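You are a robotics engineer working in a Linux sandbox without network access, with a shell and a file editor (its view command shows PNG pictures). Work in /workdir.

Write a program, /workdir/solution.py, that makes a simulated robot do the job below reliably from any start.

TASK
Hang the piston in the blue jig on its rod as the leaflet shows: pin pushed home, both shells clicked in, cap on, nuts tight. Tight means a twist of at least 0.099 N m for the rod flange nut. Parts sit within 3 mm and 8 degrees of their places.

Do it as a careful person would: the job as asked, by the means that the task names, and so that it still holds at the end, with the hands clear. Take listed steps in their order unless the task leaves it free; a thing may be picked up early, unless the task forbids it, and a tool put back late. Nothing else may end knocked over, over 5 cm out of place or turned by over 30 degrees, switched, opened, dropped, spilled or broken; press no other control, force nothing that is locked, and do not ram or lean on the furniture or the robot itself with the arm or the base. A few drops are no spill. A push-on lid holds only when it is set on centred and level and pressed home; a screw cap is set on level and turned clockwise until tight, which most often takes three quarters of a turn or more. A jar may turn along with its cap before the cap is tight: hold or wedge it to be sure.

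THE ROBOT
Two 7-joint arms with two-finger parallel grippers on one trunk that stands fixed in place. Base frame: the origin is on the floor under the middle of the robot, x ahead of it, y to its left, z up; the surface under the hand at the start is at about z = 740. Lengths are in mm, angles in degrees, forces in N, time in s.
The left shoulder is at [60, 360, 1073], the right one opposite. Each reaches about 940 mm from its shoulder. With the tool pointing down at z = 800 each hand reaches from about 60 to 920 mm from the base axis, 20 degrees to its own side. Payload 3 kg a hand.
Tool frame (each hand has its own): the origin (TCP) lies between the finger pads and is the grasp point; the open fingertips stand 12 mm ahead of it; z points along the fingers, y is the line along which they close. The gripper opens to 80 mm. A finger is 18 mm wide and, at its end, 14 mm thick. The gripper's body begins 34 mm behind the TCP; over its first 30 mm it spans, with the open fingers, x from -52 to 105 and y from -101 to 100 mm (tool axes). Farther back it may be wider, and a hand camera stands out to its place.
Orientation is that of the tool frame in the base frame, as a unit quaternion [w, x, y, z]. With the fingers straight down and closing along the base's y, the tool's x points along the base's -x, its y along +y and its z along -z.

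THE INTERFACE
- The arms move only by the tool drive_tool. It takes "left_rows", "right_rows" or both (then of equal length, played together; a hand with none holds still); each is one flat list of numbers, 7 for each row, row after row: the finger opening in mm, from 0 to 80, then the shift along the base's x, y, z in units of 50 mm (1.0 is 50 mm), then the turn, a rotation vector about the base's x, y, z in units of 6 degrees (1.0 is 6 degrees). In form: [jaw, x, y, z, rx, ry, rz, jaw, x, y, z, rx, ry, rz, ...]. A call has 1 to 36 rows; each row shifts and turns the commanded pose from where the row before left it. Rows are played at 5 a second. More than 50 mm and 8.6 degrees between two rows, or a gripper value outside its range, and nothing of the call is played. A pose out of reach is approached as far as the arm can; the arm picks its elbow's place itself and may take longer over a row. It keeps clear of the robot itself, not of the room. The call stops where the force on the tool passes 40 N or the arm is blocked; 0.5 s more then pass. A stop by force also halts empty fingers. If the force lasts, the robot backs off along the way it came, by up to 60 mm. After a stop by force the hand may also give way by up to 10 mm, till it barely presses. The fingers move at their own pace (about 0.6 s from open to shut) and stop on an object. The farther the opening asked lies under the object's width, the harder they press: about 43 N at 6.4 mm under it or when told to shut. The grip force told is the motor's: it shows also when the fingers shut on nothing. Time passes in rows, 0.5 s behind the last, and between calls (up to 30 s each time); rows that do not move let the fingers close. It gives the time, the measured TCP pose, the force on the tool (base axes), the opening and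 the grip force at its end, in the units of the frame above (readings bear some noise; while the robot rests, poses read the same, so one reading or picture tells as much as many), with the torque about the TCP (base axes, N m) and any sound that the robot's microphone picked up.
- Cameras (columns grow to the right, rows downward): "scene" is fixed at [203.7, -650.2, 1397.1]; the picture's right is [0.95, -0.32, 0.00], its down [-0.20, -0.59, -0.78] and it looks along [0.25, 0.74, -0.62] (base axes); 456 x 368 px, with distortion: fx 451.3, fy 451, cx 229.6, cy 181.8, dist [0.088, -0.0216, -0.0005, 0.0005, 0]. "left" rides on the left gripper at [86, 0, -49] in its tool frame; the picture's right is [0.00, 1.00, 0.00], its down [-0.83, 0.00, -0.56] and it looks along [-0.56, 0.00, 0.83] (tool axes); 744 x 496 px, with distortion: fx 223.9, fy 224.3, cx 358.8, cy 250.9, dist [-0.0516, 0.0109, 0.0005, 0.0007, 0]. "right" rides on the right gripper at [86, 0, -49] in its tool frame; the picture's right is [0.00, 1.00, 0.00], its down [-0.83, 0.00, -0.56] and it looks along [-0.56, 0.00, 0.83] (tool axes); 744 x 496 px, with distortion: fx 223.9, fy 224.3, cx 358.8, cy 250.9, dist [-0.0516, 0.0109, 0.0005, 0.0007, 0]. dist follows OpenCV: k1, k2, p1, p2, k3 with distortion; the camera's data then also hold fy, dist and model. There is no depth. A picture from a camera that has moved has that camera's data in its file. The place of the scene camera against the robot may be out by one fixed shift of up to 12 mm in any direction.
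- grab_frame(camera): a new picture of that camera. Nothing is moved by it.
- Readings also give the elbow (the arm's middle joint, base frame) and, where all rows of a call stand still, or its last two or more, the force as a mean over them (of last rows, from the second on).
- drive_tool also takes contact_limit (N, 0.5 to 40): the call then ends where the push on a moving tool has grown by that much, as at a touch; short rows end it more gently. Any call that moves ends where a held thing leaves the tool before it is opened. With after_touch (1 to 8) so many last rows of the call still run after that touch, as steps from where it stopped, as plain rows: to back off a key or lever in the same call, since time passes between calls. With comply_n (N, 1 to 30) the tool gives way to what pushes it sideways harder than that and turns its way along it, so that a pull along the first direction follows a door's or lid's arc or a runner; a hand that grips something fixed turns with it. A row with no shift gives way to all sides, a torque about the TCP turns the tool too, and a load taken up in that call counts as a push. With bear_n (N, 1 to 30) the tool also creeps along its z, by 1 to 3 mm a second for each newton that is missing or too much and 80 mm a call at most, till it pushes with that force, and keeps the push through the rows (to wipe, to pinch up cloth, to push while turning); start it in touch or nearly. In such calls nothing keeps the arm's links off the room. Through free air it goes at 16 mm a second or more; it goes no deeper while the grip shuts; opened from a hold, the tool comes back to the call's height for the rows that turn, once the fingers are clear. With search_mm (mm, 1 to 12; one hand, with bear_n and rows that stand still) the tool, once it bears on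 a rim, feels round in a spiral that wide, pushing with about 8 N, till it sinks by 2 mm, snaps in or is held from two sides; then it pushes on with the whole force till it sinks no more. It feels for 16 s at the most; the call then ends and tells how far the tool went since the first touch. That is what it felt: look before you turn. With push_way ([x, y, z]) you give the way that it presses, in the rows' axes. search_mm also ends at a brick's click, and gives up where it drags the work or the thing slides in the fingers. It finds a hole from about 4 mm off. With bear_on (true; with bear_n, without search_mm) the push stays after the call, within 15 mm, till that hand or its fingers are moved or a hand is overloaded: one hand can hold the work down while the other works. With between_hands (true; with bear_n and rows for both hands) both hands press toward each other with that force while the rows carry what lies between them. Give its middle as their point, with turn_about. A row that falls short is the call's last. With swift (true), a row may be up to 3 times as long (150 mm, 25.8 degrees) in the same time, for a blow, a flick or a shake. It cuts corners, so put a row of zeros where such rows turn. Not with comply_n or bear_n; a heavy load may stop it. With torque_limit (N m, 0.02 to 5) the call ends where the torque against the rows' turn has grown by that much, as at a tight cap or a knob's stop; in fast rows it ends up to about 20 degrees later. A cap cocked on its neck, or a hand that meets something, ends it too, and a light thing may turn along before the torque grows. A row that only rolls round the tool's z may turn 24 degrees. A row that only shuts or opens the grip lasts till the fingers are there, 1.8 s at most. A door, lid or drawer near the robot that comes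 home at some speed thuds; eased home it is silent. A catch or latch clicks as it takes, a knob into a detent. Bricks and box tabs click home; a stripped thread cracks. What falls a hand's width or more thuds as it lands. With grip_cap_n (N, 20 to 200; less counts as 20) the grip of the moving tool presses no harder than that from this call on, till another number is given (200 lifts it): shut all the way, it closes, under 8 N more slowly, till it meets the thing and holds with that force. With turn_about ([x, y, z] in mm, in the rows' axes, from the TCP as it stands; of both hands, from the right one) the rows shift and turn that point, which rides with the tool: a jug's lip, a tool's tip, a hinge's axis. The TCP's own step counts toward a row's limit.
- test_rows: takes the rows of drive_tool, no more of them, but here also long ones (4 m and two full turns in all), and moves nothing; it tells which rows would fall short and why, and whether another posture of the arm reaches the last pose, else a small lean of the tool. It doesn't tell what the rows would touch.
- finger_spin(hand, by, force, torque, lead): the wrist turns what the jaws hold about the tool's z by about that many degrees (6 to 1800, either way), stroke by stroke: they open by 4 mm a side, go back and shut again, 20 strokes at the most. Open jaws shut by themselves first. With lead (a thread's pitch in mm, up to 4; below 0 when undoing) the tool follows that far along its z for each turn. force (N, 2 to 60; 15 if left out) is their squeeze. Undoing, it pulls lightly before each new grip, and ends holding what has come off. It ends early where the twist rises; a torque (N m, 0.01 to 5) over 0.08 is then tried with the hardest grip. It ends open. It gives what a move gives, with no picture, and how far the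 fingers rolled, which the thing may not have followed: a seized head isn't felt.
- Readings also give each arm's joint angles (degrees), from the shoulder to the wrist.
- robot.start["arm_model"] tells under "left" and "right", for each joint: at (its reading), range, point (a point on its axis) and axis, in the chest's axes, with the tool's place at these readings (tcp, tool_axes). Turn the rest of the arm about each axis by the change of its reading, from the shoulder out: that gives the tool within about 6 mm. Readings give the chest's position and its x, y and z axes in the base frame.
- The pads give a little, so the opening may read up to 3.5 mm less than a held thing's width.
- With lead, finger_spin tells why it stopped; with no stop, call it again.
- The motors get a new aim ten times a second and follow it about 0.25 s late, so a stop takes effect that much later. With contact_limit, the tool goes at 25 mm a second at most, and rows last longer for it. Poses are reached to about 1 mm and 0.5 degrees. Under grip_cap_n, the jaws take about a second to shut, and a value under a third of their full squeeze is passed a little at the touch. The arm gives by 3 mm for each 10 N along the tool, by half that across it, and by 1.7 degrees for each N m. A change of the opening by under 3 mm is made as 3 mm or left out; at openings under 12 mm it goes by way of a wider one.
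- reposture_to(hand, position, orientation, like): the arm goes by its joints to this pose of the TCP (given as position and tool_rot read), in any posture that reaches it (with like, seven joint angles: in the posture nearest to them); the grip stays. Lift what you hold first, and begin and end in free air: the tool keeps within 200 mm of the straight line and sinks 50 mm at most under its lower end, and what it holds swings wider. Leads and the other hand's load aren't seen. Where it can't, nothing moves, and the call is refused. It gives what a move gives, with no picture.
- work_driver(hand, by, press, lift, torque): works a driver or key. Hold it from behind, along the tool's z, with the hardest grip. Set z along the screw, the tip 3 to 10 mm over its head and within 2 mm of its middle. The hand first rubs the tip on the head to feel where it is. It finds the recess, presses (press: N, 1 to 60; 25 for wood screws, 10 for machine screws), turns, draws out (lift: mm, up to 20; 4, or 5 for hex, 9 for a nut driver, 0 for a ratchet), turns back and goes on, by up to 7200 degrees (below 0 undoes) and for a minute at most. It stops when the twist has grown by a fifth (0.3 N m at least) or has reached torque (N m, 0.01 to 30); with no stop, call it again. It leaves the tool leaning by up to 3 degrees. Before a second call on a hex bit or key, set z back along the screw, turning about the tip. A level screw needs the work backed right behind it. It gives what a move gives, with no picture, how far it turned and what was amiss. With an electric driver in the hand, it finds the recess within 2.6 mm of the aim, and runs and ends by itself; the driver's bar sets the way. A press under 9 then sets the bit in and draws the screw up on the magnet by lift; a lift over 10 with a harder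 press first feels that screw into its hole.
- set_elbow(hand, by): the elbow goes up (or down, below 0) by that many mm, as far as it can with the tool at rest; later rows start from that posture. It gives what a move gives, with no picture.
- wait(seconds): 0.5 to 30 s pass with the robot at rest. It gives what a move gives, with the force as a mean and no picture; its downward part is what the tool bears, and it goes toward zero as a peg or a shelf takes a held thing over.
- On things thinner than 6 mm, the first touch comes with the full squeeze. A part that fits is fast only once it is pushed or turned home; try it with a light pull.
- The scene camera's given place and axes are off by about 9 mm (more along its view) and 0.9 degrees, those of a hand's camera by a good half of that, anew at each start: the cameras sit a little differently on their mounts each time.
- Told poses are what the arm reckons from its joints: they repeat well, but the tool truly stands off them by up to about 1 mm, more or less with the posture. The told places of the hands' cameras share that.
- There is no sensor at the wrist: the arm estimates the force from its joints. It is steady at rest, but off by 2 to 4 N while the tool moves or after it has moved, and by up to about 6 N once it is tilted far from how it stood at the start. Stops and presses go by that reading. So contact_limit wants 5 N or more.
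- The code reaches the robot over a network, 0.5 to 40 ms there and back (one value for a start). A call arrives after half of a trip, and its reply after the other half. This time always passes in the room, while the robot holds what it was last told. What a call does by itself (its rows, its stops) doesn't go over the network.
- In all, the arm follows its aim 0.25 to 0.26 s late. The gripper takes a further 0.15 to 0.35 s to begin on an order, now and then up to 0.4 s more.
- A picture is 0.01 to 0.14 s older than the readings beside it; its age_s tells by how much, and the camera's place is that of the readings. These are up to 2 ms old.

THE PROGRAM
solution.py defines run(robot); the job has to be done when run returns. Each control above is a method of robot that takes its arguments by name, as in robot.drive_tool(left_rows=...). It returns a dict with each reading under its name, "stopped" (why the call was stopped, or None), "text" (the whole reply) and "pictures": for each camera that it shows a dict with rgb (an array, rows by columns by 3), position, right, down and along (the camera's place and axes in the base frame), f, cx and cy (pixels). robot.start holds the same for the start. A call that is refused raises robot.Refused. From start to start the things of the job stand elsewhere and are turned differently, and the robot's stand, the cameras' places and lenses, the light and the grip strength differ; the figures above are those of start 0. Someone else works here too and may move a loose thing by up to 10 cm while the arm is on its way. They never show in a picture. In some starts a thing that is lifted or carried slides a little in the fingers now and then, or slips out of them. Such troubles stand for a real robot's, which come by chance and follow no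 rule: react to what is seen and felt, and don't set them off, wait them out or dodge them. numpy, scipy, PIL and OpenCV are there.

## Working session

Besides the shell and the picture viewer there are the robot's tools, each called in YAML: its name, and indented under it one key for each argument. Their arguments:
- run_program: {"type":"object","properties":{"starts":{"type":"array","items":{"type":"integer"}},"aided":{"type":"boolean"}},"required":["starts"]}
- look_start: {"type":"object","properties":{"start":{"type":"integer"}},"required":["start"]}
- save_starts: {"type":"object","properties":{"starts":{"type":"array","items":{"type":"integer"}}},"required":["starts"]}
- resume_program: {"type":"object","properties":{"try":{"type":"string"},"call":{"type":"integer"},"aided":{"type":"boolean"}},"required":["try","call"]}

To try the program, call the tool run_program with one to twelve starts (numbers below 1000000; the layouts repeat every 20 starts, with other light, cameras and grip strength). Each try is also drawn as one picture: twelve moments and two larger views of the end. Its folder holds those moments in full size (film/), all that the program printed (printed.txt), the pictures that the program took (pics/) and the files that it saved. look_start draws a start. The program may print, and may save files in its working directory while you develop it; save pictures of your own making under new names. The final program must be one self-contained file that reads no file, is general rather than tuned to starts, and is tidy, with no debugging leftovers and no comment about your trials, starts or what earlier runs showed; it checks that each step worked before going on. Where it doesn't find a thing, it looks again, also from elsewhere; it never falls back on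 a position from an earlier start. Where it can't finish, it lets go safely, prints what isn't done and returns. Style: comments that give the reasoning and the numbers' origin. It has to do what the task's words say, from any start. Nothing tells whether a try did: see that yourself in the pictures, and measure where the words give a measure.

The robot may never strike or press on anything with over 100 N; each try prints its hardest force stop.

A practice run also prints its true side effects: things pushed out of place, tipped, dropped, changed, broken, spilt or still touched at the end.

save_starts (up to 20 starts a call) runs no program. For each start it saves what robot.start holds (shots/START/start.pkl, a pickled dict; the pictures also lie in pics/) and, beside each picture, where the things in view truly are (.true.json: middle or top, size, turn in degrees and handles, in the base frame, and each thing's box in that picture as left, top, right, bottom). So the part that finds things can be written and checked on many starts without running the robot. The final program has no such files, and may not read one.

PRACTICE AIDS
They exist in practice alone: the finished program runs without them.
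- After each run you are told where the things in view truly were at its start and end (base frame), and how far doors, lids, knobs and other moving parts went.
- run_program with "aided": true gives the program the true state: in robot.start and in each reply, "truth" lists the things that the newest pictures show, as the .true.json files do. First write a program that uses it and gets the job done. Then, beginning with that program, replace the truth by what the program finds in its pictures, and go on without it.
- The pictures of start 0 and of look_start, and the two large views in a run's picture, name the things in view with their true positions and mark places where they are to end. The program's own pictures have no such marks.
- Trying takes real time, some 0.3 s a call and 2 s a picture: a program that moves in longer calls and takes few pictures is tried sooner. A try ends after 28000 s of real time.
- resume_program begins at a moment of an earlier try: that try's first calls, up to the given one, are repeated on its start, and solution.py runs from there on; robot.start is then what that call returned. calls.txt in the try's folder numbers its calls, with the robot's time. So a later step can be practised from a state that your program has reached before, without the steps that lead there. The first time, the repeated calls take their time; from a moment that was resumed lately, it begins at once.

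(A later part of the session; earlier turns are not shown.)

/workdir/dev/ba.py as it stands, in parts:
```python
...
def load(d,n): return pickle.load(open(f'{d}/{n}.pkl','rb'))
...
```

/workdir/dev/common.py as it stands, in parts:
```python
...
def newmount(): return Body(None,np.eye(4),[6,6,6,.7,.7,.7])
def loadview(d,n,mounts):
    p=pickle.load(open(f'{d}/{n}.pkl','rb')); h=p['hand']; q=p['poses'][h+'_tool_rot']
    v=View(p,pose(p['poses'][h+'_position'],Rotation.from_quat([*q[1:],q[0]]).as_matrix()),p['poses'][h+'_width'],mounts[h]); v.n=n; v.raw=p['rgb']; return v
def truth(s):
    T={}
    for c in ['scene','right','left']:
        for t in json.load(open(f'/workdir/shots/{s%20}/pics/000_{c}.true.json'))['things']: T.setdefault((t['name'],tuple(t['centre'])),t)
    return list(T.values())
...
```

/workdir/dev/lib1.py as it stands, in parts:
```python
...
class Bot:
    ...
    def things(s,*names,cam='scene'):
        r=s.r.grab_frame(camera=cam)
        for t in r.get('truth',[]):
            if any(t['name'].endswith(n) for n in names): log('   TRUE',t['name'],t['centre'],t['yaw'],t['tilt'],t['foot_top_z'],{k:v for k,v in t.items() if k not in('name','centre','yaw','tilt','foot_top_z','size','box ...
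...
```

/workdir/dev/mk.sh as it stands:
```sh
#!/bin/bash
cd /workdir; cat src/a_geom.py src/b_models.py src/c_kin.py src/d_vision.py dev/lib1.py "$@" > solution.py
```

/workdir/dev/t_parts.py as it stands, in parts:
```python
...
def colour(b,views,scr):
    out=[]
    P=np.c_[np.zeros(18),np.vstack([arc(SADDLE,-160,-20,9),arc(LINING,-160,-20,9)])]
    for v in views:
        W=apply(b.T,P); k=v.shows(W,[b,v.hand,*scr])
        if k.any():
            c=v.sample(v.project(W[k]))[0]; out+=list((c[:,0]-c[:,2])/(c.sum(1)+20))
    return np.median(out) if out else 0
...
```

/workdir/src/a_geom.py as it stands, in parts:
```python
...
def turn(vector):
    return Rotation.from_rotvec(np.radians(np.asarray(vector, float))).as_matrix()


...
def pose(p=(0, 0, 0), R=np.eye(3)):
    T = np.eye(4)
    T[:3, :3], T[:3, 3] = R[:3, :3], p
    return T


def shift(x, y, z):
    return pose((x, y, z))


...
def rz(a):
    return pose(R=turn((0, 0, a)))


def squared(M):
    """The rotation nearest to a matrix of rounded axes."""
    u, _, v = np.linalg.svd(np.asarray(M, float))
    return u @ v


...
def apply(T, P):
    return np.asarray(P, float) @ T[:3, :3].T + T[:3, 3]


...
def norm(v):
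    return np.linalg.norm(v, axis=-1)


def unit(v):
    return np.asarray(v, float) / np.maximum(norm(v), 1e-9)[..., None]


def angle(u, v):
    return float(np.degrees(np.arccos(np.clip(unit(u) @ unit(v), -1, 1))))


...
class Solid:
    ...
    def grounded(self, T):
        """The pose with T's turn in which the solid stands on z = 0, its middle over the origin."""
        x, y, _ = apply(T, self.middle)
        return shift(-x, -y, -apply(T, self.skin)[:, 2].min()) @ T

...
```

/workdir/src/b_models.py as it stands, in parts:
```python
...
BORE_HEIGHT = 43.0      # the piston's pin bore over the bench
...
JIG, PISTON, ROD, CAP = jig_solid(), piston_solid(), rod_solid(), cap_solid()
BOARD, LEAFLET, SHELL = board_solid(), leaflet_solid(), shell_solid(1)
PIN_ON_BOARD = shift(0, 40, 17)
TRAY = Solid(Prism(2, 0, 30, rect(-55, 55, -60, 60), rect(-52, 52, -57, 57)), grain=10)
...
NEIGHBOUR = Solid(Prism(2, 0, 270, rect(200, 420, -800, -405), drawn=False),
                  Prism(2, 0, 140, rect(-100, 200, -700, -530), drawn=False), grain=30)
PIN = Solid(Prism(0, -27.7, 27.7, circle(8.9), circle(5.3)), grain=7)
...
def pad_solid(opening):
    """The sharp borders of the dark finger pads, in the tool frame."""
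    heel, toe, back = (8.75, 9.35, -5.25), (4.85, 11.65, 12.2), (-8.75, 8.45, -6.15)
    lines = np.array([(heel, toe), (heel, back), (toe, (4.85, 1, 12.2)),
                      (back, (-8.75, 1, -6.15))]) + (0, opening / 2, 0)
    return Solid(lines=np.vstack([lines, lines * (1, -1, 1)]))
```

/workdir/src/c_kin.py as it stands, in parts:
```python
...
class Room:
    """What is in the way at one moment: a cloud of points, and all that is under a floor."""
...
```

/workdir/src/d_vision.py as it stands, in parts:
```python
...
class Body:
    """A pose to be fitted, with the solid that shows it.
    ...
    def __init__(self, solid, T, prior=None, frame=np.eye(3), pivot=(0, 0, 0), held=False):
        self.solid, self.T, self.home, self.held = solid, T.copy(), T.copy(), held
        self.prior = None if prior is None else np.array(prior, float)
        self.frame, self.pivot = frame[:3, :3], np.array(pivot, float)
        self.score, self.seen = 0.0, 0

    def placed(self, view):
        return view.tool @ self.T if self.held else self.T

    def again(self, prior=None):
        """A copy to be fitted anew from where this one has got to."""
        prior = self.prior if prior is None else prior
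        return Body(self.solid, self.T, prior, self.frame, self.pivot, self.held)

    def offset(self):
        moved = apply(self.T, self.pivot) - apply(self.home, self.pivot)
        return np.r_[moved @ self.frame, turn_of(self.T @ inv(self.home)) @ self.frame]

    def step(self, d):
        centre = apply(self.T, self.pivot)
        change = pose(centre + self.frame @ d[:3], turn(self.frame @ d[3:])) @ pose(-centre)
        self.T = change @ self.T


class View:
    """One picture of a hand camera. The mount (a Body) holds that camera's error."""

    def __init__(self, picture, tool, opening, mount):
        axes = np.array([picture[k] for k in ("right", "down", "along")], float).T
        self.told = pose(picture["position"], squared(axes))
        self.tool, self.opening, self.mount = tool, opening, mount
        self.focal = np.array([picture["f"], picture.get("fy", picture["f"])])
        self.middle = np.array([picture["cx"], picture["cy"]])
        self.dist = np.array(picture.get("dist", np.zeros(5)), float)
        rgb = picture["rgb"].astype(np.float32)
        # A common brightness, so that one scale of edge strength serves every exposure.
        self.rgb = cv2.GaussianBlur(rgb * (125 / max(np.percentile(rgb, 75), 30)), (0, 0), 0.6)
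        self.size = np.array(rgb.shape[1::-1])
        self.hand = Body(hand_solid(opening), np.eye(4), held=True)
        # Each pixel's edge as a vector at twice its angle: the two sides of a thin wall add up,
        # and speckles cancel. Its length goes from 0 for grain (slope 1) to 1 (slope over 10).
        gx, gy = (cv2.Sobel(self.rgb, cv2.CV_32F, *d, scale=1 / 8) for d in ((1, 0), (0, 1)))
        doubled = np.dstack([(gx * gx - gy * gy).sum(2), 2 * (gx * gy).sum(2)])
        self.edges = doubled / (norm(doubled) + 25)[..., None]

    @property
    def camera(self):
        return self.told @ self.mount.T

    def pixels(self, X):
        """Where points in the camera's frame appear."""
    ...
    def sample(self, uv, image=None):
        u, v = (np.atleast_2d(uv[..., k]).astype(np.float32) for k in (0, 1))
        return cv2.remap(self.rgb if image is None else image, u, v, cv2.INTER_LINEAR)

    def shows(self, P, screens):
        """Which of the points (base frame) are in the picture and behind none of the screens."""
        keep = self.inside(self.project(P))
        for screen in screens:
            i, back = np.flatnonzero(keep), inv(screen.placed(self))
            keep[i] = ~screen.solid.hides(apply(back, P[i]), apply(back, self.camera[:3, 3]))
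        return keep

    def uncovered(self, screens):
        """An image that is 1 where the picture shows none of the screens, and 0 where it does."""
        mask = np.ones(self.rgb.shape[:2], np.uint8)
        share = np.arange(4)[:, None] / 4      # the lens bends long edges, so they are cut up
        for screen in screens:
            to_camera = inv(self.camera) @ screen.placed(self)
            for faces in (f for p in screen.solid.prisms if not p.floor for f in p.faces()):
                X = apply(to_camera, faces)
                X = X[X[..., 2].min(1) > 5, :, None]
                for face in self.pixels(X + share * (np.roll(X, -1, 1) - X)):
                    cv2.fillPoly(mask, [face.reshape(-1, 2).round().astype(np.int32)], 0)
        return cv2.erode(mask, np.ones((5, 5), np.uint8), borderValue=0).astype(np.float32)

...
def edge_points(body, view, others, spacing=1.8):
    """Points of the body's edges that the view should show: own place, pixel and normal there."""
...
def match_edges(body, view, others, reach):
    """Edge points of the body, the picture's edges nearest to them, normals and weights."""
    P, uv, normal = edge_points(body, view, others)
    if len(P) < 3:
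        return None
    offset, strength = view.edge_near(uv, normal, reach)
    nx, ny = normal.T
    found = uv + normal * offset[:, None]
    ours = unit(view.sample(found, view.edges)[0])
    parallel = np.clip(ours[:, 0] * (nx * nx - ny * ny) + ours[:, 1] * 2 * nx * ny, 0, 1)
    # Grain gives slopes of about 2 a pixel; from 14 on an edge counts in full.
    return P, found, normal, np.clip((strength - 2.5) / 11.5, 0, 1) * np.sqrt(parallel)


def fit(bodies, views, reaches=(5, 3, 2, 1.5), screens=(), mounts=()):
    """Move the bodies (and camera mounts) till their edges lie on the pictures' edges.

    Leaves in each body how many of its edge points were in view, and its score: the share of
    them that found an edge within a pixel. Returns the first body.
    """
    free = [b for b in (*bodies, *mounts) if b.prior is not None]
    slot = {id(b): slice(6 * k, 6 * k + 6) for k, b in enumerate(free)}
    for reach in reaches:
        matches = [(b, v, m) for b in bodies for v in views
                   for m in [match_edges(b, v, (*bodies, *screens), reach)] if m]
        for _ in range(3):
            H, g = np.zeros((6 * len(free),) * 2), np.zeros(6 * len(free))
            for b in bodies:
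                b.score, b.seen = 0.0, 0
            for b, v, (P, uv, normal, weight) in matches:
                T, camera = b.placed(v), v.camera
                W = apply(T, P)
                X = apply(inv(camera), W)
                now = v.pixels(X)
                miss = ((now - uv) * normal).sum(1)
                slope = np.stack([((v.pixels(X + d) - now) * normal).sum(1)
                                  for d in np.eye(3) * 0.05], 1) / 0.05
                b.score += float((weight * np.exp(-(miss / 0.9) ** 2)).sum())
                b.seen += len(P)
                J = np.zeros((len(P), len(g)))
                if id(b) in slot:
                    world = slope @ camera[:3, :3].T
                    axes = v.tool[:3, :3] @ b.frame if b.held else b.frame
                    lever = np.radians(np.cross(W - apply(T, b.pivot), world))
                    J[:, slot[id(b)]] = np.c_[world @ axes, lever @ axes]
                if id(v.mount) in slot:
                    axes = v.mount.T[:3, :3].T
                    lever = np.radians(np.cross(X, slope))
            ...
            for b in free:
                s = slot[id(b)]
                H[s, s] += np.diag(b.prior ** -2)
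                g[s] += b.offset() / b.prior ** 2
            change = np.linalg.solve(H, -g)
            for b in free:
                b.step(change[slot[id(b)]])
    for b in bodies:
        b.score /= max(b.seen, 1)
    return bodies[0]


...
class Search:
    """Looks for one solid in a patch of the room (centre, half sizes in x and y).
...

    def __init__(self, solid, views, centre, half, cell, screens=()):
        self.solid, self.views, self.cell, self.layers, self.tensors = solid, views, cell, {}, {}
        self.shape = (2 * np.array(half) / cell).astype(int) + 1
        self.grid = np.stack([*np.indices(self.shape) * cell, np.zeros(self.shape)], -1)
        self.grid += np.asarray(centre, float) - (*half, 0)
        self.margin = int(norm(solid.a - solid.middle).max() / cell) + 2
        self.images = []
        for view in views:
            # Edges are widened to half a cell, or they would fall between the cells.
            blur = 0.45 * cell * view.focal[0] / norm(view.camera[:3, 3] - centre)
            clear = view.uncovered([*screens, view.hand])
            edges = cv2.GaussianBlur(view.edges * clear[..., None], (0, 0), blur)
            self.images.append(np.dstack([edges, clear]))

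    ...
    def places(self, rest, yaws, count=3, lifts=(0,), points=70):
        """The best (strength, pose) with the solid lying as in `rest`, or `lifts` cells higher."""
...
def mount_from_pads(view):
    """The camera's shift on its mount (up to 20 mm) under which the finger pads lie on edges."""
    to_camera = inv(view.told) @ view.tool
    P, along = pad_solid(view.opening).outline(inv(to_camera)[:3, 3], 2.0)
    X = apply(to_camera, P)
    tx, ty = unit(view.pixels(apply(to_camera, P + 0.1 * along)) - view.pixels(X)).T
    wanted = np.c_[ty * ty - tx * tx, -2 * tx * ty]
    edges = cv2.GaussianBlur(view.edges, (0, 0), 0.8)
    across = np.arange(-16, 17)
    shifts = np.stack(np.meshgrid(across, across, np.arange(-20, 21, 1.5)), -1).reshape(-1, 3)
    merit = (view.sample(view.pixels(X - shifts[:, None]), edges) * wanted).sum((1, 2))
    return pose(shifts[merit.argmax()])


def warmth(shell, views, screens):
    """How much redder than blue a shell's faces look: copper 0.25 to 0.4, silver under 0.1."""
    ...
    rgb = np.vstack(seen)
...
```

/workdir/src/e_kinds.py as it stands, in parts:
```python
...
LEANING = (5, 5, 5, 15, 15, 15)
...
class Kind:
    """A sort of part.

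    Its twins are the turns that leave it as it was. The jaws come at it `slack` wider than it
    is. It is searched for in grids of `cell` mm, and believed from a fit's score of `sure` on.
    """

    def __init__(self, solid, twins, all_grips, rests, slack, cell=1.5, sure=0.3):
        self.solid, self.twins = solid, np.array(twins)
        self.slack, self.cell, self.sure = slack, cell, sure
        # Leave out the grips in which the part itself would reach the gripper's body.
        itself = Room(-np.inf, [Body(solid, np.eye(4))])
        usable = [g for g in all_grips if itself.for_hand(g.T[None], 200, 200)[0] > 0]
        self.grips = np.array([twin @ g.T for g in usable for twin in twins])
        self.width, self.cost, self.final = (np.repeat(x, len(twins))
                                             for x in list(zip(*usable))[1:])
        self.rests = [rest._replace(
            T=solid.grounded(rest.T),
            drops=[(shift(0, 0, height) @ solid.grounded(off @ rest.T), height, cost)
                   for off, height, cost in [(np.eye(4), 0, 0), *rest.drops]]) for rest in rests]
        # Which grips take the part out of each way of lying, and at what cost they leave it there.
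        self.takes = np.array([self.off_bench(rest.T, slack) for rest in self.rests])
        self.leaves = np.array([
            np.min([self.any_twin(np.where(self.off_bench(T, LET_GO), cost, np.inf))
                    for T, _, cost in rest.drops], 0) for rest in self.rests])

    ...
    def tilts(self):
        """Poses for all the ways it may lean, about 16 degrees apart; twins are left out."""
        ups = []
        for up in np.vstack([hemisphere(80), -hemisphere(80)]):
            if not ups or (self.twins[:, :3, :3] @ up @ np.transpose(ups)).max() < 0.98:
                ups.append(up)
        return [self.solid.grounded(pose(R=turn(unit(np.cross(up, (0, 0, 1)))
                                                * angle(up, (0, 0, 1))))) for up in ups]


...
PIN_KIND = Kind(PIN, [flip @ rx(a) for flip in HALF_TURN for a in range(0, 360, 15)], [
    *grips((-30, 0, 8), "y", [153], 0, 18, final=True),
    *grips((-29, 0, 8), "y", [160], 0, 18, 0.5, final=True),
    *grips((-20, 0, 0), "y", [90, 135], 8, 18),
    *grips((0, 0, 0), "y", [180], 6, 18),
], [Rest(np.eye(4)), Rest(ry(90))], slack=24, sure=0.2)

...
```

```bash
cd /workdir && python3 - <<'E'
s=open('src/d_vision.py').read()
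s=s.replace('''class View:
    """One picture of a hand camera. The mount (a Body) holds that camera's error."""

    def __init__(self, picture, tool, opening, mount):
        axes = np.array([picture[k] for k in ("right", "down", "along")], float).T
        self.told = pose(picture["position"], squared(axes))
        self.tool, self.opening, self.mount = tool, opening, mount
''','''def told_camera(picture):
    axes = np.array([picture[k] for k in ("right", "down", "along")], float).T
    return pose(picture["position"], squared(axes))


class View:
    """One picture of a hand camera. The mount (a Body) holds that camera's error."""

    def __init__(self, picture, tool, opening, mount):
        self.told, self.tool, self.opening, self.mount = told_camera(picture), tool, opening, mount
''')
s=s.replace('''    def again(self, prior=None):
        """A copy to be fitted anew from where this one has got to."""
        prior = self.prior if prior is None else prior
        return Body(self.solid, self.T, prior, self.frame, self.pivot, self.held)
''','''    def again(self, nudge=np.zeros(6)):
        """A copy to be fitted anew from where this one has got to, or from a step beside."""
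        copy = Body(self.solid, self.T, self.prior, self.frame, self.pivot, self.held)
        copy.step(np.asarray(nudge, float))
        return copy
''')
s=s.replace('''        b.score /= max(b.seen, 1)
    return bodies[0]
''','''        b.score /= b.seen + 20      # a handful of points may find edges by chance
    return bodies[0]


def refit(body, views, screens, nudges=()):
    """Fit the body anew. Starts that are nudged off it, either way, win only if clearly better."""
    same = fit([body.again()], views, (4, 2.5, 1.5), screens)
    others = [fit([body.again(sign * np.array(nudge))], views, (6, 4, 2.5, 1.5), screens)
              for nudge in nudges for sign in (1, -1)]
    return max([same, *others], key=lambda b: b.score + 0.03 * (b is same))
''')
open('src/d_vision.py','w').write(s)
E
cat > src/f_scene.py <<'E'


# ---------------------------------------------------------------------------------------------
# What is known of the bench
# ---------------------------------------------------------------------------------------------

TOLD_BENCH = 740.0      # the height that the robot's description gives
OVER_ALL = 270.0        # nothing on the bench is taller than the leaflet


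class Setback(Exception):
    """Something went wrong in a way from which the step can be tried again."""


class Part:
    def __init__(self, name, kind, copper=None):
        self.name, self.kind, self.solid, self.copper = name, kind, kind.solid, copper
        self.body = None    # where it lies, or how it is held; None while it is lost
        self.last = None    # the point where it was lost
        self.seat = None    # its pose in the assembly, once it is due there

    @property
    def middle(self):
        return apply(self.body.T, self.solid.middle)

    def lying(self, T, prior):
        level = rz(np.degrees(np.arctan2(T[1, 0], T[0, 0])))
        return Body(self.solid, T, prior, level, self.solid.middle)

    def lose(self, tool=np.eye(4)):
        self.last, self.body = apply(tool, self.middle), None


class Scene:
    """The things that stay where they are (the growing assembly too), and the loose parts."""

    def __init__(self, parts):
        self.floor = TOLD_BENCH + OVER_ALL      # till the jig is found
        self.fixed, self.loose = {}, list(parts)

    def bodies(self, *without):
        known = [*self.fixed.values(), *(part.body for part in self.loose)]
        return [b for b in known if b and not b.held and b not in without]

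    def room(self, *without):
        return Room(self.floor, self.bodies(*without))

    def beside_jig(self, dx, dy, dz=0.0):
        return self.fixed["jig"].T[:3, 3] + (dx, dy, dz)

    def find_jig(self, view):
        """Look for the jig, roughly, in one picture from high up."""
        search = Search(JIG, [view], (600, view.camera[1, 3], TOLD_BENCH), (330, 330), 3.0)
        strength, T = search.places(np.eye(4), range(-20, 21, 4), points=150)[0]
        if strength < 0.18:     # other things on the bench reach 0.17 at most
            return False
        self.floor = TOLD_BENCH
        # Till it is seen, the leaflet is taken to stand as near behind the jig as it can.
        self.fixed = {"jig": Body(JIG, T), "piston": Body(PISTON, T @ shift(0, 0, BORE_HEIGHT)),
                      "leaflet": Body(LEAFLET, shift(125, 0, 0) @ pose(T[:3, 3])),
                      "neighbour": Body(NEIGHBOUR, pose(T[:3, 3]))}
        return True

    def calibrate(self, views):
        """Fit the jig, the piston and the cameras' mounts together.

        The finger pads fix each camera's shift, and the jig seen from all sides its turn.
        """
        mounts = list({id(view.mount): view.mount for view in views}.values())
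        pads = Body(pad_solid(views[0].opening), np.eye(4), held=True)
        jig = Body(JIG, self.fixed["jig"].T, (10, 10, 2, 0.01, 0.01, 3))
        fit([jig, pads], views, (6, 4, 3, 2), [self.fixed["piston"]], mounts)
        # The pictures give the height to about 1 mm; a told height that agrees is the better one.
        if abs(jig.T[2, 3] - TOLD_BENCH) < 3:
            jig.T[2, 3] = TOLD_BENCH
        jig = Body(JIG, jig.T, (3, 3, 0.01, 0.01, 0.01, 1))
        piston = Body(PISTON, jig.T @ shift(0, 0, BORE_HEIGHT), (1, 1, 0.01, 0.01, 0.01, 2))
        fit([jig, piston, pads], views, (3, 2, 1.5), mounts=mounts)
        self.floor = jig.T[2, 3]
        self.fixed.update(jig=jig, piston=piston)
        return min(jig.score, piston.score) > 0.3

    def find_fixtures(self, views):
        """Find the leaflet, the tray and the pin's board, which the hands have to keep off."""
        for name, solid, centre, half, cell, yaws in (
                ("leaflet", LEAFLET, (180, 0), (150, 200), 4.0, range(-30, 31, 2)),
                ("tray", TRAY, (-20, -100), (260, 440), 3.0, range(0, 180, 4)),
                ("board", BOARD, (-20, -50), (260, 360), 2.5, range(0, 360, 3))):
            screens = self.bodies(self.fixed.get(name))
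            search = Search(solid, views, self.beside_jig(*centre), half, cell, screens)
            found = [(strength, fit([Body(solid, T, FLAT)], views, (5, 3, 2), screens))
                     for strength, T in search.places(np.eye(4), yaws, points=90)]
            best = max(found, key=lambda f: f[0] + f[1].score / 2)[1]
            if best.score > 0.2:
                self.fixed[name] = best

    def expected(self, part):
        """Where the part is likely to be, in ways that a search on the level bench would miss."""
        bodies = [part.body.again()] if part.body else []
        if part.seat is not None:
            bodies.append(part.lying(part.seat, (2, 2, 4, 3, 3, 3)))
        if part.kind is PIN_KIND and "board" in self.fixed:
            # The pin mirrors what is round it, so its edges mislead; its rails are more exact.
            board = self.fixed["board"].T
            bodies.append(Body(PIN, board @ PIN_ON_BOARD, (4, *[0.01] * 5), board))
        return bodies

    def locate(self, part, views, centre, half):
        """Find the part within half (x, y) of the centre; tell whether it was found."""
        kind, screens = part.kind, self.bodies(part.body)
        centre = np.r_[centre[:2], self.floor]
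        radius = norm(part.solid.a - part.solid.middle).max()

        def search(cell, rests, count, lifts):
            """Neighbouring yaws move the part's far end by two cells."""
            grid = Search(part.solid, views, centre, half, cell, screens)
            yaws = np.arange(0, 360, np.degrees(2 * cell / radius))
            found = [(strength, T, prior) for rest, prior in rests
                     for strength, T in grid.places(rest, yaws, 3, lifts)]
            found.sort(key=lambda f: -f[0])
            return [part.lying(T, prior) for _, T, prior in found[:count]]

        def judge(bodies, bonus):
            fitted = [fit([body], views, (4, 2.5, 1.5), screens) for body in bodies]
            return [(body.score + bonus, body) for body in fitted if body.score > kind.sure and (
                part.copper is None or part.copper == (warmth(body, views, screens) > 0.16))]

        near = [body for body in self.expected(part)
                if (np.abs(apply(body.T, part.solid.middle) - centre)[:2] < half).all()]
        level = search(kind.cell, [rest[:2] for rest in kind.rests], 6, [0])
        found = judge(near, 0.04) + judge(level, 0)
        if max([merit for merit, _ in found], default=0) < kind.sure + 0.15:
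            # It may lean on something, or lie on the board or the jig's plate.
            again = [part.lying(body.T, LEANING) for body in near + level[:2]]
            raised = [(rest.T, LEANING) for rest in kind.rests]
            tilted = [(T, LEANING) for T in kind.tilts] if half[0] < 200 else []
            found += judge(again + search(2.5, raised + tilted, 10, range(5)), -0.08)
        if found:
            part.body = max(found, key=lambda f: f[0])[1]
        return bool(found)
E
cat > dev/t_find.py <<'E'
from common import *
def parts():
    return [Part('connecting rod',ROD_KIND),Part('rod cap',CAP_KIND),Part('wrist pin',PIN_KIND),Part('copper bearing shell',SHELL_KIND,True),Part('silver bearing shell',SHELL_KIND,False),Part('nut',NUT_KIND),Part('nut',NUT_KIND)]
for s in map(int,sys.argv[1:]):
    d=f'runs/006_start{s}'; M={h:newmount() for h in('left','right')}; TR=truth(s)
    P=[t for t in TR if t['name']=='new piston'][0]['centre']
    V=[loadview(d,h[0]+str(i),M) for h in M for i in range(5)]; first=loadview(d,'first',M)
    t=time.time(); M['left'].T=mount_from_pads(first); M['right'].T=mount_from_pads(V[5])
    sc=Scene(parts()); ok=sc.find_jig(first),sc.calibrate(V)
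    print('START',s,ok,sc.fixed['jig'].T[:3,3]-[P[0],P[1],740],sc.fixed['piston'].T[:3,3]-[P[0],P[1],783],'%.2f %.2f'%(sc.fixed['jig'].score,sc.fixed['piston'].score),M['left'].offset(),M['right'].offset(),'%.0fs'%(time.time()-t))
    sc.find_fixtures(V); print('   ',[(n,round(b.score,2),(b.T[:2,3]-P[:2]).round().tolist()) for n,b in sc.fixed.items() if n in('leaflet','tray','board')],'%.0fs'%(time.time()-t))
    out=[]
    for p in sc.loose:
        t=time.time()
        if sc.locate(p,V,sc.beside_jig(-20,-50),(260,360)):
            tt=np.array([t['centre'] for t in TR if t['name'].endswith(p.name)]+[[0,0,0]])
            out.append('%s %.2f e%.0f %.0fs'%(p.name[:6],p.body.score,norm(tt-p.middle).min(),time.time()-t))
        else: out.append(p.name[:6]+' NONE %.0fs'%(time.time()-t))
    print('   ',' | '.join(out),flush=True)
E
(python3 dev/t_find.py 0 1 2 3 4 > /tmp/a.txt 2>&1 &  python3 dev/t_find.py 5 7 8 11 12 > /tmp/b.txt 2>&1; wait); cat /tmp/a.txt /tmp/b.txt
```

```text
START 0 (True, True) [0.57 0.01 0.  ] [ 0.81 -0.09 -0.  ] 0.62 0.49 [-1.26  3.82 -0.24 -0.01  0.17  0.58] [ -3.54   5.22 -10.52   0.36   0.51   0.06] 1s
    [('leaflet', 0.55, [200.0, 8.0]), ('tray', 0.37, [31.0, -431.0]), ('board', 0.53, [111.0, -154.0])] 11s
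    connec 0.51 e1 2s | rod ca 0.63 e1 5s | wrist  0.32 e10 11s | copper 0.49 e0 7s | silver 0.62 e222 10s | nut 0.40 e0 8s | nut 0.39 e1 6s
START 1 (True, True) [ 0.36 -0.26 -0.  ] [ 0.61 -0.4  -0.  ] 0.64 0.53 [ -2.2   -2.66 -11.26  -0.01  -0.49   0.08] [ 1.95  1.89 11.04  0.34 -0.03  0.29] 1s
    [('leaflet', 0.42, [206.0, -27.0]), ('tray', 0.45, [32.0, -431.0]), ('board', 0.56, [3.0, -174.0])] 10s
    connec 0.57 e1 2s | rod ca 0.62 e1 5s | wrist  0.38 e9 7s | copper 0.66 e2 6s | silver 0.49 e2 6s | nut 0.46 e1 4s | nut 0.41 e1 7s
START 2 (True, True) [-0.87 -0.99 -0.  ] [-0.75 -1.16 -0.  ] 0.57 0.48 [-1.38 -6.33 -1.02  0.07 -0.57  0.21] [-3.92 -3.34 11.71  0.09  0.04  0.04] 1s
    [('leaflet', 0.34, [154.0, -6.0]), ('tray', 0.46, [30.0, -432.0]), ('board', 0.5, [-32.0, -177.0])] 10s
    connec 0.50 e1 2s | rod ca 0.55 e1 7s | wrist  0.33 e1 8s | copper 0.55 e1 6s | silver 0.52 e2 7s | nut 0.42 e2 6s | nut 0.40 e2 6s
START 3 (True, True) [0.41 0.69 0.  ] [ 0.55  0.78 -0.  ] 0.62 0.51 [ 2.62  5.93  8.99 -0.12 -0.21  0.26] [-1.91  3.7  -8.24  0.24  0.07  0.52] 1s
    [('leaflet', 0.4, [160.0, -39.0]), ('tray', 0.49, [30.0, -430.0]), ('board', 0.52, [-62.0, -182.0])] 11s
    connec 0.59 e1 2s | rod ca 0.62 e1 5s | wrist  0.36 e1 7s | copper 0.61 e1 6s | silver 0.52 e1 7s | nut 0.48 e1 4s | nut 0.47 e1 4s
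START 4 (True, True) [ 0.38  0.01 -0.  ] [ 0.56 -0.1  -0.  ] 0.58 0.47 [-5.21 -0.17 -5.26 -0.14  0.15  0.14] [-8.12 -1.33  4.65 -0.45  0.43 -0.26] 1s
    [('leaflet', 0.52, [178.0, -33.0]), ('tray', 0.37, [31.0, -431.0]), ('board', 0.48, [56.0, -211.0])] 9s
    connec 0.57 e0 2s | rod ca 0.59 e1 5s | wrist  0.31 e10 10s | copper 0.48 e1 5s | silver 0.41 e1 8s | nut 0.44 e1 6s | nut 0.38 e0 6s
START 5 (True, True) [-0.59  0.12 -0.  ] [-0.32 -0.21 -0.  ] 0.62 0.55 [-7.12  8.19  1.41 -0.39  0.38 -0.04] [ 1.75 -4.65  3.16 -0.12 -0.2   0.37] 1s
    [('leaflet', 0.61, [197.0, -39.0]), ('tray', 0.44, [31.0, -430.0]), ('board', 0.54, [-40.0, -143.0])] 11s
    connec 0.59 e1 2s | rod ca 0.69 e1 5s | wrist  0.38 e1 7s | copper 0.57 e1 7s | silver 0.57 e1 7s | nut 0.56 e1 4s | nut 0.50 e1 4s
START 7 (True, True) [ 0.49 -0.03 -0.  ] [ 0.63 -0.11 -0.  ] 0.64 0.55 [  1.25   2.83 -12.68   0.28  -0.59  -0.51] [ 0.46  1.3   3.84  0.8   0.27 -0.11] 1s
    [('leaflet', 0.58, [185.0, -18.0]), ('tray', 0.48, [32.0, -431.0]), ('board', 0.59, [90.0, -205.0])] 10s
    connec 0.63 e0 2s | rod ca 0.71 e0 5s | wrist  0.33 e2 8s | copper 0.62 e1 6s | silver 0.55 e1 6s | nut 0.51 e1 3s | nut 0.43 e2 6s
START 8 (True, True) [-0.42 -0.15 -0.  ] [-0.4  -0.13 -0.  ] 0.63 0.55 [ 4.06  4.53  1.56 -0.28 -0.51  0.04] [ 1.66  5.35 -3.34  0.34  0.17  0.05] 1s
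    [('leaflet', 0.5, [203.0, -61.0]), ('tray', 0.48, [30.0, -431.0]), ('board', 0.61, [40.0, -210.0])] 10s
    connec 0.63 e1 1s | rod ca 0.67 e0 5s | wrist  0.36 e29 8s | copper 0.64 e1 7s | silver 0.56 e0 8s | nut 0.50 e1 4s | nut 0.45 e1 6s
START 11 (True, True) [0.61 0.79 0.  ] [0.81 0.88 0.  ] 0.58 0.46 [-5.52 -1.25 -3.79 -0.01  0.43 -0.55] [-2.9   0.31 -1.96 -0.64 -0.18  0.16] 1s
    [('leaflet', 0.43, [220.0, 22.0]), ('tray', 0.5, [31.0, -430.0]), ('board', 0.49, [-51.0, -191.0])] 9s
    connec 0.50 e1 2s | rod ca 0.54 e1 5s | wrist  0.37 e1 7s | copper 0.57 e2 7s | silver 0.48 e1 6s | nut 0.45 e1 6s | nut 0.38 e1 6s
START 12 (True, True) [ 0.38 -0.74 -0.  ] [ 0.49 -1.02 -0.  ] 0.63 0.56 [-4.12  1.04 -9.97 -0.15  0.38  0.05] [ 4.4   1.5   5.05 -0.18 -0.49 -0.19] 1s
    [('leaflet', 0.38, [129.0, 68.0]), ('tray', 0.45, [30.0, -432.0]), ('board', 0.55, [-68.0, -208.0])] 10s
    connec 0.58 e1 2s | rod ca 0.63 e1 6s | wrist  0.37 e1 8s | copper NONE 9s | silver 0.55 e1 5s | nut 0.51 e1 3s | nut 0.49 e1 3s
```

```bash
cd /workdir && cat > dev/t_rank.py <<'E'
from common import *
def parts():
    return [Part('connecting rod',ROD_KIND),Part('rod cap',CAP_KIND),Part('wrist pin',PIN_KIND),Part('copper bearing shell',SHELL_KIND,True),Part('silver bearing shell',SHELL_KIND,False),Part('nut',NUT_KIND),Part('nut',NUT_KIND)]
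def signed(b,V,scr,masks):
    tot=n=0;tm=0
    for v,m in zip(V,masks):
        P,uv,nr=edge_points(b,v,scr)
        if len(P)<3: continue
        e=v.sample(uv,v.edges)[0]; nx,ny=nr.T
        a=e[:,0]*(nx*nx-ny*ny)+e[:,1]*2*nx*ny
        tot+=a.sum(); tm+=(a*v.sample(uv,m)[0]).sum(); n+=len(P)
    return tot/(n+20),tm/(n+20)
R=[]
for s in map(int,sys.argv[1:]):
    d=f'runs/006_start{s}'; M={h:newmount() for h in('left','right')}; TR=truth(s)
    V=[loadview(d,h[0]+str(i),M) for h in M for i in range(5)]; first=loadview(d,'first',M)
    M['left'].T=mount_from_pads(first); M['right'].T=mount_from_pads(V[5])
    sc=Scene(parts()); ok=sc.find_jig(first),sc.calibrate(V); sc.find_fixtures(V)
    for p in sc.loose:
        scr=sc.bodies(); k=p.kind
        g=Search(p.solid,V,sc.beside_jig(-20,-50),(260,360),k.cell,scr); masks=[im[...,2].copy() for im in g.images]
        radius=norm(p.solid.a-p.solid.middle).max(); yaws=np.arange(0,360,np.degrees(2*k.cell/radius))
        C=[(st,p.lying(T,r.prior),i) for i,r in enumerate(k.rests) for st,T in g.places(r.T,yaws,4)]+[(0,b,9) for b in sc.expected(p)]
        tt=np.array([t['centre'] for t in TR if t['name'].endswith(p.name[-5:])]+[[0,0,0]]); good=None
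        for st,b,i in C:
            fit([b],V,(4,2.5,1.5),scr); e=norm(tt-apply(b.T,p.solid.middle)).min(); tr=e<3.5 and i in(0,9)
            R.append((s,p.name,tr,e,i,st,b.score,*signed(b,V,scr,masks)))
            if tr and (p.copper is None or p.copper==(warmth(b,V,scr)>.16)) and good is None: good=b
        p.body=good
pickle.dump(R,open('/tmp/rank%s.pkl'%sys.argv[1],'wb'))
E
(python3 dev/t_rank.py 0 1 2 3 4 > /tmp/a.txt 2>&1 &  python3 dev/t_rank.py 5 7 8 11 12 > /tmp/b.txt 2>&1; wait); cat /tmp/a.txt /tmp/b.txt
python3 - <<'E'
import pickle,numpy as np
np.set_printoptions(precision=2,suppress=True,linewidth=160)
R=pickle.load(open('/tmp/rank0.pkl','rb'))+pickle.load(open('/tmp/rank5.pkl','rb'))
for n in('g rod','cap','pin','shell','nut'):
    X=[r for r in R if r[1].endswith(n)]
    T=np.array([r[5:] for r in X if r[2]]); F=np.array([r[5:] for r in X if not r[2] and r[3]>20]); N=np.array([r[5:] for r in X if not r[2] and r[3]<=20]+[[0]*4])
    print(n,len(T),'true min',T.min(0),'med',np.median(T,0),'| far false max',F.max(0),'90%',np.percentile(F,90,0),'| near false max',N.max(0))
E
```

```text
g rod 10 true min [0.29 0.5  0.59 0.59] med [0.34 0.58 0.63 0.63] | far false max [0.16 0.22 0.24 0.24] 90% [0.14 0.2  0.23 0.23] | near false max [0.15 0.22 0.21 0.21]
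cap 10 true min [0.26 0.54 0.6  0.58] med [0.3  0.63 0.65 0.64] | far false max [0.22 0.31 0.34 0.34] 90% [0.19 0.24 0.29 0.28] | near false max [0.25 0.51 0.49 0.49]
pin 10 true min [0.   0.19 0.41 0.41] med [0.   0.33 0.44 0.44] | far false max [0.35 0.37 0.41 0.41] 90% [0.28 0.3  0.36 0.36] | near false max [0.34 0.38 0.49 0.49]
shell 29 true min [0.25 0.4  0.5  0.49] med [0.35 0.55 0.6  0.59] | far false max [0.28 0.33 0.47 0.37] 90% [0.26 0.28 0.39 0.35] | near false max [0.28 0.3  0.46 0.4 ]
nut 30 true min [0.19 0.36 0.36 0.36] med [0.22 0.44 0.41 0.41] | far false max [0.18 0.41 0.39 0.41] 90% [0.16 0.34 0.33 0.34] | near false max [0.31 0.51 0.49 0.49]
```

```bash
cd /workdir && python3 - <<'E'
s=open('src/d_vision.py').read()
s=s.replace('''        self.score, self.seen = 0.0, 0

''','''        self.score = 0.0

''')
s=s.replace('''    nx, ny = normal.T
    found = uv + normal * offset[:, None]
    ours = unit(view.sample(found, view.edges)[0])
    parallel = np.clip(ours[:, 0] * (nx * nx - ny * ny) + ours[:, 1] * 2 * nx * ny, 0, 1)
''','''    found = uv + normal * offset[:, None]
    parallel = np.clip((unit(view.sample(found, view.edges)[0]) * doubled(normal)).sum(1), 0, 1)
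''')
s=s.replace('''def told_camera(picture):''','''def doubled(v):
    """Flat vectors at twice their angle, and with their length squared."""
    x, y = v[..., 0], v[..., 1]
    return np.stack([x * x - y * y, 2 * x * y], -1)


def told_camera(picture):''')
s=s.replace('''        gx, gy = (cv2.Sobel(self.rgb, cv2.CV_32F, *d, scale=1 / 8) for d in ((1, 0), (0, 1)))
        doubled = np.dstack([(gx * gx - gy * gy).sum(2), 2 * (gx * gy).sum(2)])
        self.edges = doubled / (norm(doubled) + 25)[..., None]
''','''        slopes = [cv2.Sobel(self.rgb, cv2.CV_32F, *d, scale=1 / 8) for d in ((1, 0), (0, 1))]
        edges = doubled(np.stack(slopes, -1)).sum(2)
        self.edges = edges / (norm(edges) + 25)[..., None]
''')
s=s.replace('''def fit(bodies, views, reaches''','''def agreement(body, views, screens, masks=None):
    """How well the pictures show the body's edges: 0.4 to 0.7 if it is there, else under 0.4.

    Edges that cross the body's own count against it. Where a mask is 0 nothing counts for it.
    """
    total, count = 0.0, 20      # a handful of points may lie on edges by chance
    for k, view in enumerate(views):
        _, uv, normal = edge_points(body, view, screens)
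        if len(uv):
            along = (view.sample(uv, view.edges)[0] * doubled(normal)).sum(1)
            total += along @ view.sample(uv, masks[k])[0] if masks else along.sum()
            count += len(uv)
    return float(total / count)


def fit(bodies, views, reaches''')
s=s.replace('''
    Leaves in each body how many of its edge points were in view, and its score: the share of
    them that found an edge within a pixel. Returns the first body.
''','''
    Leaves each body's agreement with the pictures in its score. Returns the first body.
''')
s=s.replace('''            for b in bodies:
                b.score, b.seen = 0.0, 0
''','')
s=s.replace('''                b.score += float((weight * np.exp(-(miss / 0.9) ** 2)).sum())
                b.seen += len(P)
''','')
s=s.replace('''        b.score /= b.seen + 20      # a handful of points may find edges by chance
''','''        b.score = agreement(b, views, (*bodies, *screens))
''')
s=s.replace('''        self.images = []
        for view in views:
            # Edges are widened to half a cell, or they would fall between the cells.
            blur = 0.45 * cell * view.focal[0] / norm(view.camera[:3, 3] - centre)
            clear = view.uncovered([*screens, view.hand])
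''','''        self.images = []
        for view, clear in zip(views, masks):
            # Edges are widened to half a cell, or they would fall between the cells.
            blur = 0.45 * cell * view.focal[0] / norm(view.camera[:3, 3] - centre)
''')
s=s.replace("def __init__(self, solid, views, centre, half, cell, screens=()):","def __init__(self, solid, views, masks, centre, half, cell):")
s=s.replace('''        """An image that is 1 where the picture shows none of the screens, and 0 where it does."""''','''        """A mask that is 0 where the picture shows the hand or one of the screens, else 1."""''')
s=s.replace('''        for screen in screens:
            to_camera''','''        for screen in (*screens, self.hand):
            to_camera''')
s=s.replace('''    tx, ty = unit(view.pixels(apply(to_camera, P + 0.1 * along)) - view.pixels(X)).T
    wanted = np.c_[ty * ty - tx * tx, -2 * tx * ty]
''','''    wanted = -doubled(unit(view.pixels(apply(to_camera, P + 0.1 * along)) - view.pixels(X)))
''')
open('src/d_vision.py','w').write(s)

s=open('src/e_kinds.py').read()
s=s.replace("cell=1.5, sure=0.3)","cell=1.5)").replace('''in grids of `cell` mm, and believed from a fit's score of `sure` on.''','''in grids of `cell` mm.''')
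s=s.replace('''        self.solid, self.twins = solid, np.array(twins)
        self.slack, self.cell, self.sure = slack, cell, sure
''','''        self.solid, self.twins, self.slack, self.cell = solid, np.array(twins), slack, cell
''').replace(", sure=0.2)",")")
s=s.replace('''        """Poses for all the ways it may lean, about 16 degrees apart; twins are left out."""''','''        """Poses for the ways it may lean on something low, about 16 degrees apart."""''')
s=s.replace('''        return [self.solid.grounded(pose(R=turn(unit(np.cross(up, (0, 0, 1)))
                                                * angle(up, (0, 0, 1))))) for up in ups]
''','''        turns = [turn(unit(np.cross(up, (0, 0, 1))) * angle(up, (0, 0, 1))) for up in ups]
        poses = [self.solid.grounded(pose(R=R)) for R in turns]
        return [T for T in poses if apply(T, self.solid.middle)[2] < 45]
''')
open('src/e_kinds.py','w').write(s)

s=open('src/f_scene.py').read()
s=s.replace('''        search = Search(JIG, [view], (600, view.camera[1, 3], TOLD_BENCH), (330, 330), 3.0)
''','''        centre = 600, view.camera[1, 3], TOLD_BENCH
        search = Search(JIG, [view], [view.uncovered([])], centre, (330, 330), 3.0)
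''')
s=s.replace('''            search = Search(solid, views, self.beside_jig(*centre), half, cell, screens)
''','''            masks = [view.uncovered(screens) for view in views]
            search = Search(solid, views, masks, self.beside_jig(*centre), half, cell)
''')
s=s.replace("if best.score > 0.2:","if best.score > DOUBTFUL:").replace("piston.score) > 0.3","piston.score) > DOUBTFUL")
s=s.replace('''

class Setback''','''DOUBTFUL, SURE = 0.33, 0.45     # scores: true fits seldom lie under the one, false over the other


class Setback''',1)
i=s.index("    def expected(self, part):")
s=s[:i]+'''    def expected(self, part):
        """Where the part is likely to be, each pose with a bonus over what a search finds."""
        guesses = [(part.body.again(), 0.04)] if part.body else []
        if part.kind is PIN_KIND and "board" in self.fixed:
            # The pin mirrors what is round it, so its edges mislead; its rails are more exact.
            board = self.fixed["board"].T
            guesses.append((Body(PIN, board @ PIN_ON_BOARD, (4, *[0.01] * 5), board), 0.15))
        return guesses

    def locate(self, part, views, centre, half):
        """Find the part within half (x, y) of the centre; tell whether it was found."""
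        kind, screens = part.kind, self.bodies(part.body) + self.decoys
        masks = [view.uncovered(screens) for view in views]
        centre = np.r_[centre[:2], self.floor]
        radius = norm(part.solid.a - part.solid.middle).max()

        def search(cell, rests, lifts, count):
            grid = Search(part.solid, views, masks, centre, half, cell)
            yaws = np.arange(0, 360, np.degrees(2 * cell / radius))     # two cells at the far end
            places = [(strength + bonus / 2, part.lying(T, prior), bonus)
                      for rest, prior, bonus in rests
                      for strength, T in grid.places(rest, yaws, 3, lifts)]
            return [place[1:] for place in sorted(places, key=lambda p: -p[0])[:count]]

        def judge(guesses):
            for body, bonus in guesses:
                fit([body], views, (4, 2.5, 1.5), screens)
                # Searched guesses could borrow the edges of other things.
                if bonus < 0.04:
                    body.score = agreement(body, views, screens, masks)
                if body.score > DOUBTFUL and part.copper in (None, is_copper(body, views, screens)):
                    yield body.score + bonus, body

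        near = [(body, bonus) for body, bonus in self.expected(part)
                if (np.abs(apply(body.T, part.solid.middle) - centre)[:2] < half).all()]
        # The first way of lying is the usual one.
        level = [(rest.T, rest.prior, -0.04 * (k > 0)) for k, rest in enumerate(kind.rests)]
        guesses = near + search(kind.cell, level, [0], 6)
        found = list(judge(guesses))
        if max([merit for merit, _ in found], default=0) < kind.sure:
            # It may lean on something, or lie on the board or the jig's plate.
            leaning = [(T, LEANING, -0.08) for T in [rest.T for rest in kind.rests] + kind.tilts]
            found += judge([(part.lying(body.T, LEANING), -0.08) for body, _ in guesses[:3]]
                           + search(kind.cell + 1, leaning, range(5), 10))
        if found:
            part.body = max(found, key=lambda f: f[0])[1]
        return bool(found)
'''
s=s.replace("kind.sure","SURE").replace("self.fixed, self.loose = {}, list(parts)","self.fixed, self.loose = {}, list(parts)\n        self.decoys = []    # what passed for a part from afar, but not from near")
s=s.replace("part.copper in (None, is_copper(body, views, screens)):","part.looks_like(body, views, screens):")
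s=s.replace('''    def lose(self''','''    def looks_like(self, body, views, screens):
        """The two shells differ only in colour."""
        return self.copper is None or self.copper == (warmth(body, views, screens) > 0.16)

    def lose(self''')
s=s.replace("        self.seat = None    # its pose in the assembly, once it is due there\n","")
open('src/f_scene.py','w').write(s)
E
(python3 dev/t_find.py 0 1 2 3 4 > /tmp/a.txt 2>&1 &  python3 dev/t_find.py 5 7 8 11 12 > /tmp/b.txt 2>&1; wait); cat /tmp/a.txt /tmp/b.txt | cut -c1-200 | sed 's/\[ *-\?[0-9.]* \+-\?[0-9.]* \+-\?[0-9.]* \+-\?[0-9.]* \+-\?[0-9.]* \+-\?[0-9.]* *\]//g'
```

```text
START 0 (True, True) [0.57 0.01 0.  ]  0.71 0.51   2s
    [('leaflet', 0.78, [200.0, 8.0]), ('tray', 0.65, [31.0, -431.0]), ('board', 0.58, [111.0, -154.0])] 13s
    connec 0.63 e1 2s | rod ca 0.60 e1 6s | wrist  0.45 e2 10s | copper 0.68 e0 8s | silver 0.50 e1 8s | nut 0.40 e0 16s | nut 0.39 e0 17s
START 1 (True, True)   0.72 0.54   2s
    [('leaflet', 0.66, [206.0, -27.0]), ('tray', 0.7, [32.0, -431.0]), ('board', 0.61, [3.0, -174.0])] 13s
    connec 0.62 e1 2s | rod ca 0.64 e1 7s | wrist  0.48 e1 8s | copper 0.76 e2 7s | silver 0.50 e2 7s | nut 0.44 e1 15s | nut 0.42 e1 14s
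START 2 (True, True) [-0.87 -0.99 -0.  ] [-0.75 -1.16 -0.  ] 0.68 0.51   2s
    [('leaflet', 0.59, [154.0, -6.0]), ('tray', 0.68, [30.0, -432.0]), ('board', 0.57, [-32.0, -177.0])] 11s
    connec 0.59 e1 3s | rod ca 0.58 e1 8s | wrist  0.44 e1 9s | copper 0.72 e1 8s | silver 0.59 e2 7s | nut 0.42 e2 16s | nut 0.39 e2 18s
START 3 (True, True) [0.41 0.69 0.  ]  0.72 0.52   2s
    [('leaflet', 0.62, [160.0, -39.0]), ('tray', 0.71, [30.0, -430.0]), ('board', 0.6, [-62.0, -182.0])] 14s
    connec 0.63 e1 3s | rod ca 0.63 e1 8s | wrist  0.43 e1 10s | copper 0.75 e1 9s | silver 0.58 e1 9s | nut 0.42 e1 18s | nut 0.39 e1 19s
START 4 (True, True)   0.69 0.48   2s
    [('leaflet', 0.71, [178.0, -33.0]), ('tray', 0.65, [31.0, -431.0]), ('board', 0.55, [56.0, -211.0])] 16s
    connec 0.62 e0 3s | rod ca 0.64 e1 8s | wrist  0.47 e2 10s | copper 0.62 e1 8s | silver 0.49 e1 8s | nut 0.46 e1 4s | nut 0.38 e0 15s
START 5 (True, True)  [-0.32 -0.21 -0.  ] 0.73 0.56   2s
    [('leaflet', 0.79, [197.0, -39.0]), ('tray', 0.72, [31.0, -430.0]), ('board', 0.6, [-40.0, -143.0])] 14s
    connec 0.63 e1 2s | rod ca 0.65 e1 6s | wrist  0.44 e1 9s | copper 0.69 e1 8s | silver 0.59 e1 7s | nut 0.51 e1 5s | nut 0.44 e1 15s
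START 7 (True, True)   0.71 0.54   2s
    [('leaflet', 0.76, [185.0, -18.0]), ('tray', 0.69, [32.0, -431.0]), ('board', 0.63, [90.0, -205.0])] 16s
    connec 0.64 e0 3s | rod ca 0.65 e0 8s | wrist  0.51 e2 8s | copper 0.63 e1 8s | silver 0.61 e1 7s | nut 0.51 e1 4s | nut 0.41 e2 13s
START 8 (True, True) [-0.42 -0.15 -0.  ]  0.72 0.54   3s
    [('leaflet', 0.74, [203.0, -61.0]), ('tray', 0.7, [30.0, -431.0]), ('board', 0.63, [40.0, -210.0])] 14s
    connec 0.66 e1 2s | rod ca 0.67 e0 7s | wrist  0.42 e1 10s | copper 0.74 e1 9s | silver 0.56 e0 9s | nut 0.45 e1 13s | nut 0.45 e1 17s
START 11 (True, True) [0.61 0.79 0.  ] [0.81 0.88 0.  ] 0.71 0.48   2s
    [('leaflet', 0.71, [220.0, 22.0]), ('tray', 0.71, [31.0, -430.0]), ('board', 0.57, [-51.0, -191.0])] 14s
    connec 0.59 e1 3s | rod ca 0.59 e1 8s | wrist  0.44 e1 10s | copper 0.70 e2 10s | silver 0.56 e1 9s | nut 0.46 e1 5s | nut 0.36 e1 14s
START 12 (True, True)   0.72 0.56   2s
    [('leaflet', 0.57, [129.0, 68.0]), ('tray', 0.69, [30.0, -432.0]), ('board', 0.61, [-68.0, -208.0])] 15s
    connec 0.66 e1 3s | rod ca 0.65 e1 9s | wrist  0.41 e1 11s | copper 0.66 e1 48s | silver 0.53 e1 7s | nut 0.50 e1 6s | nut 0.47 e1 6s
```

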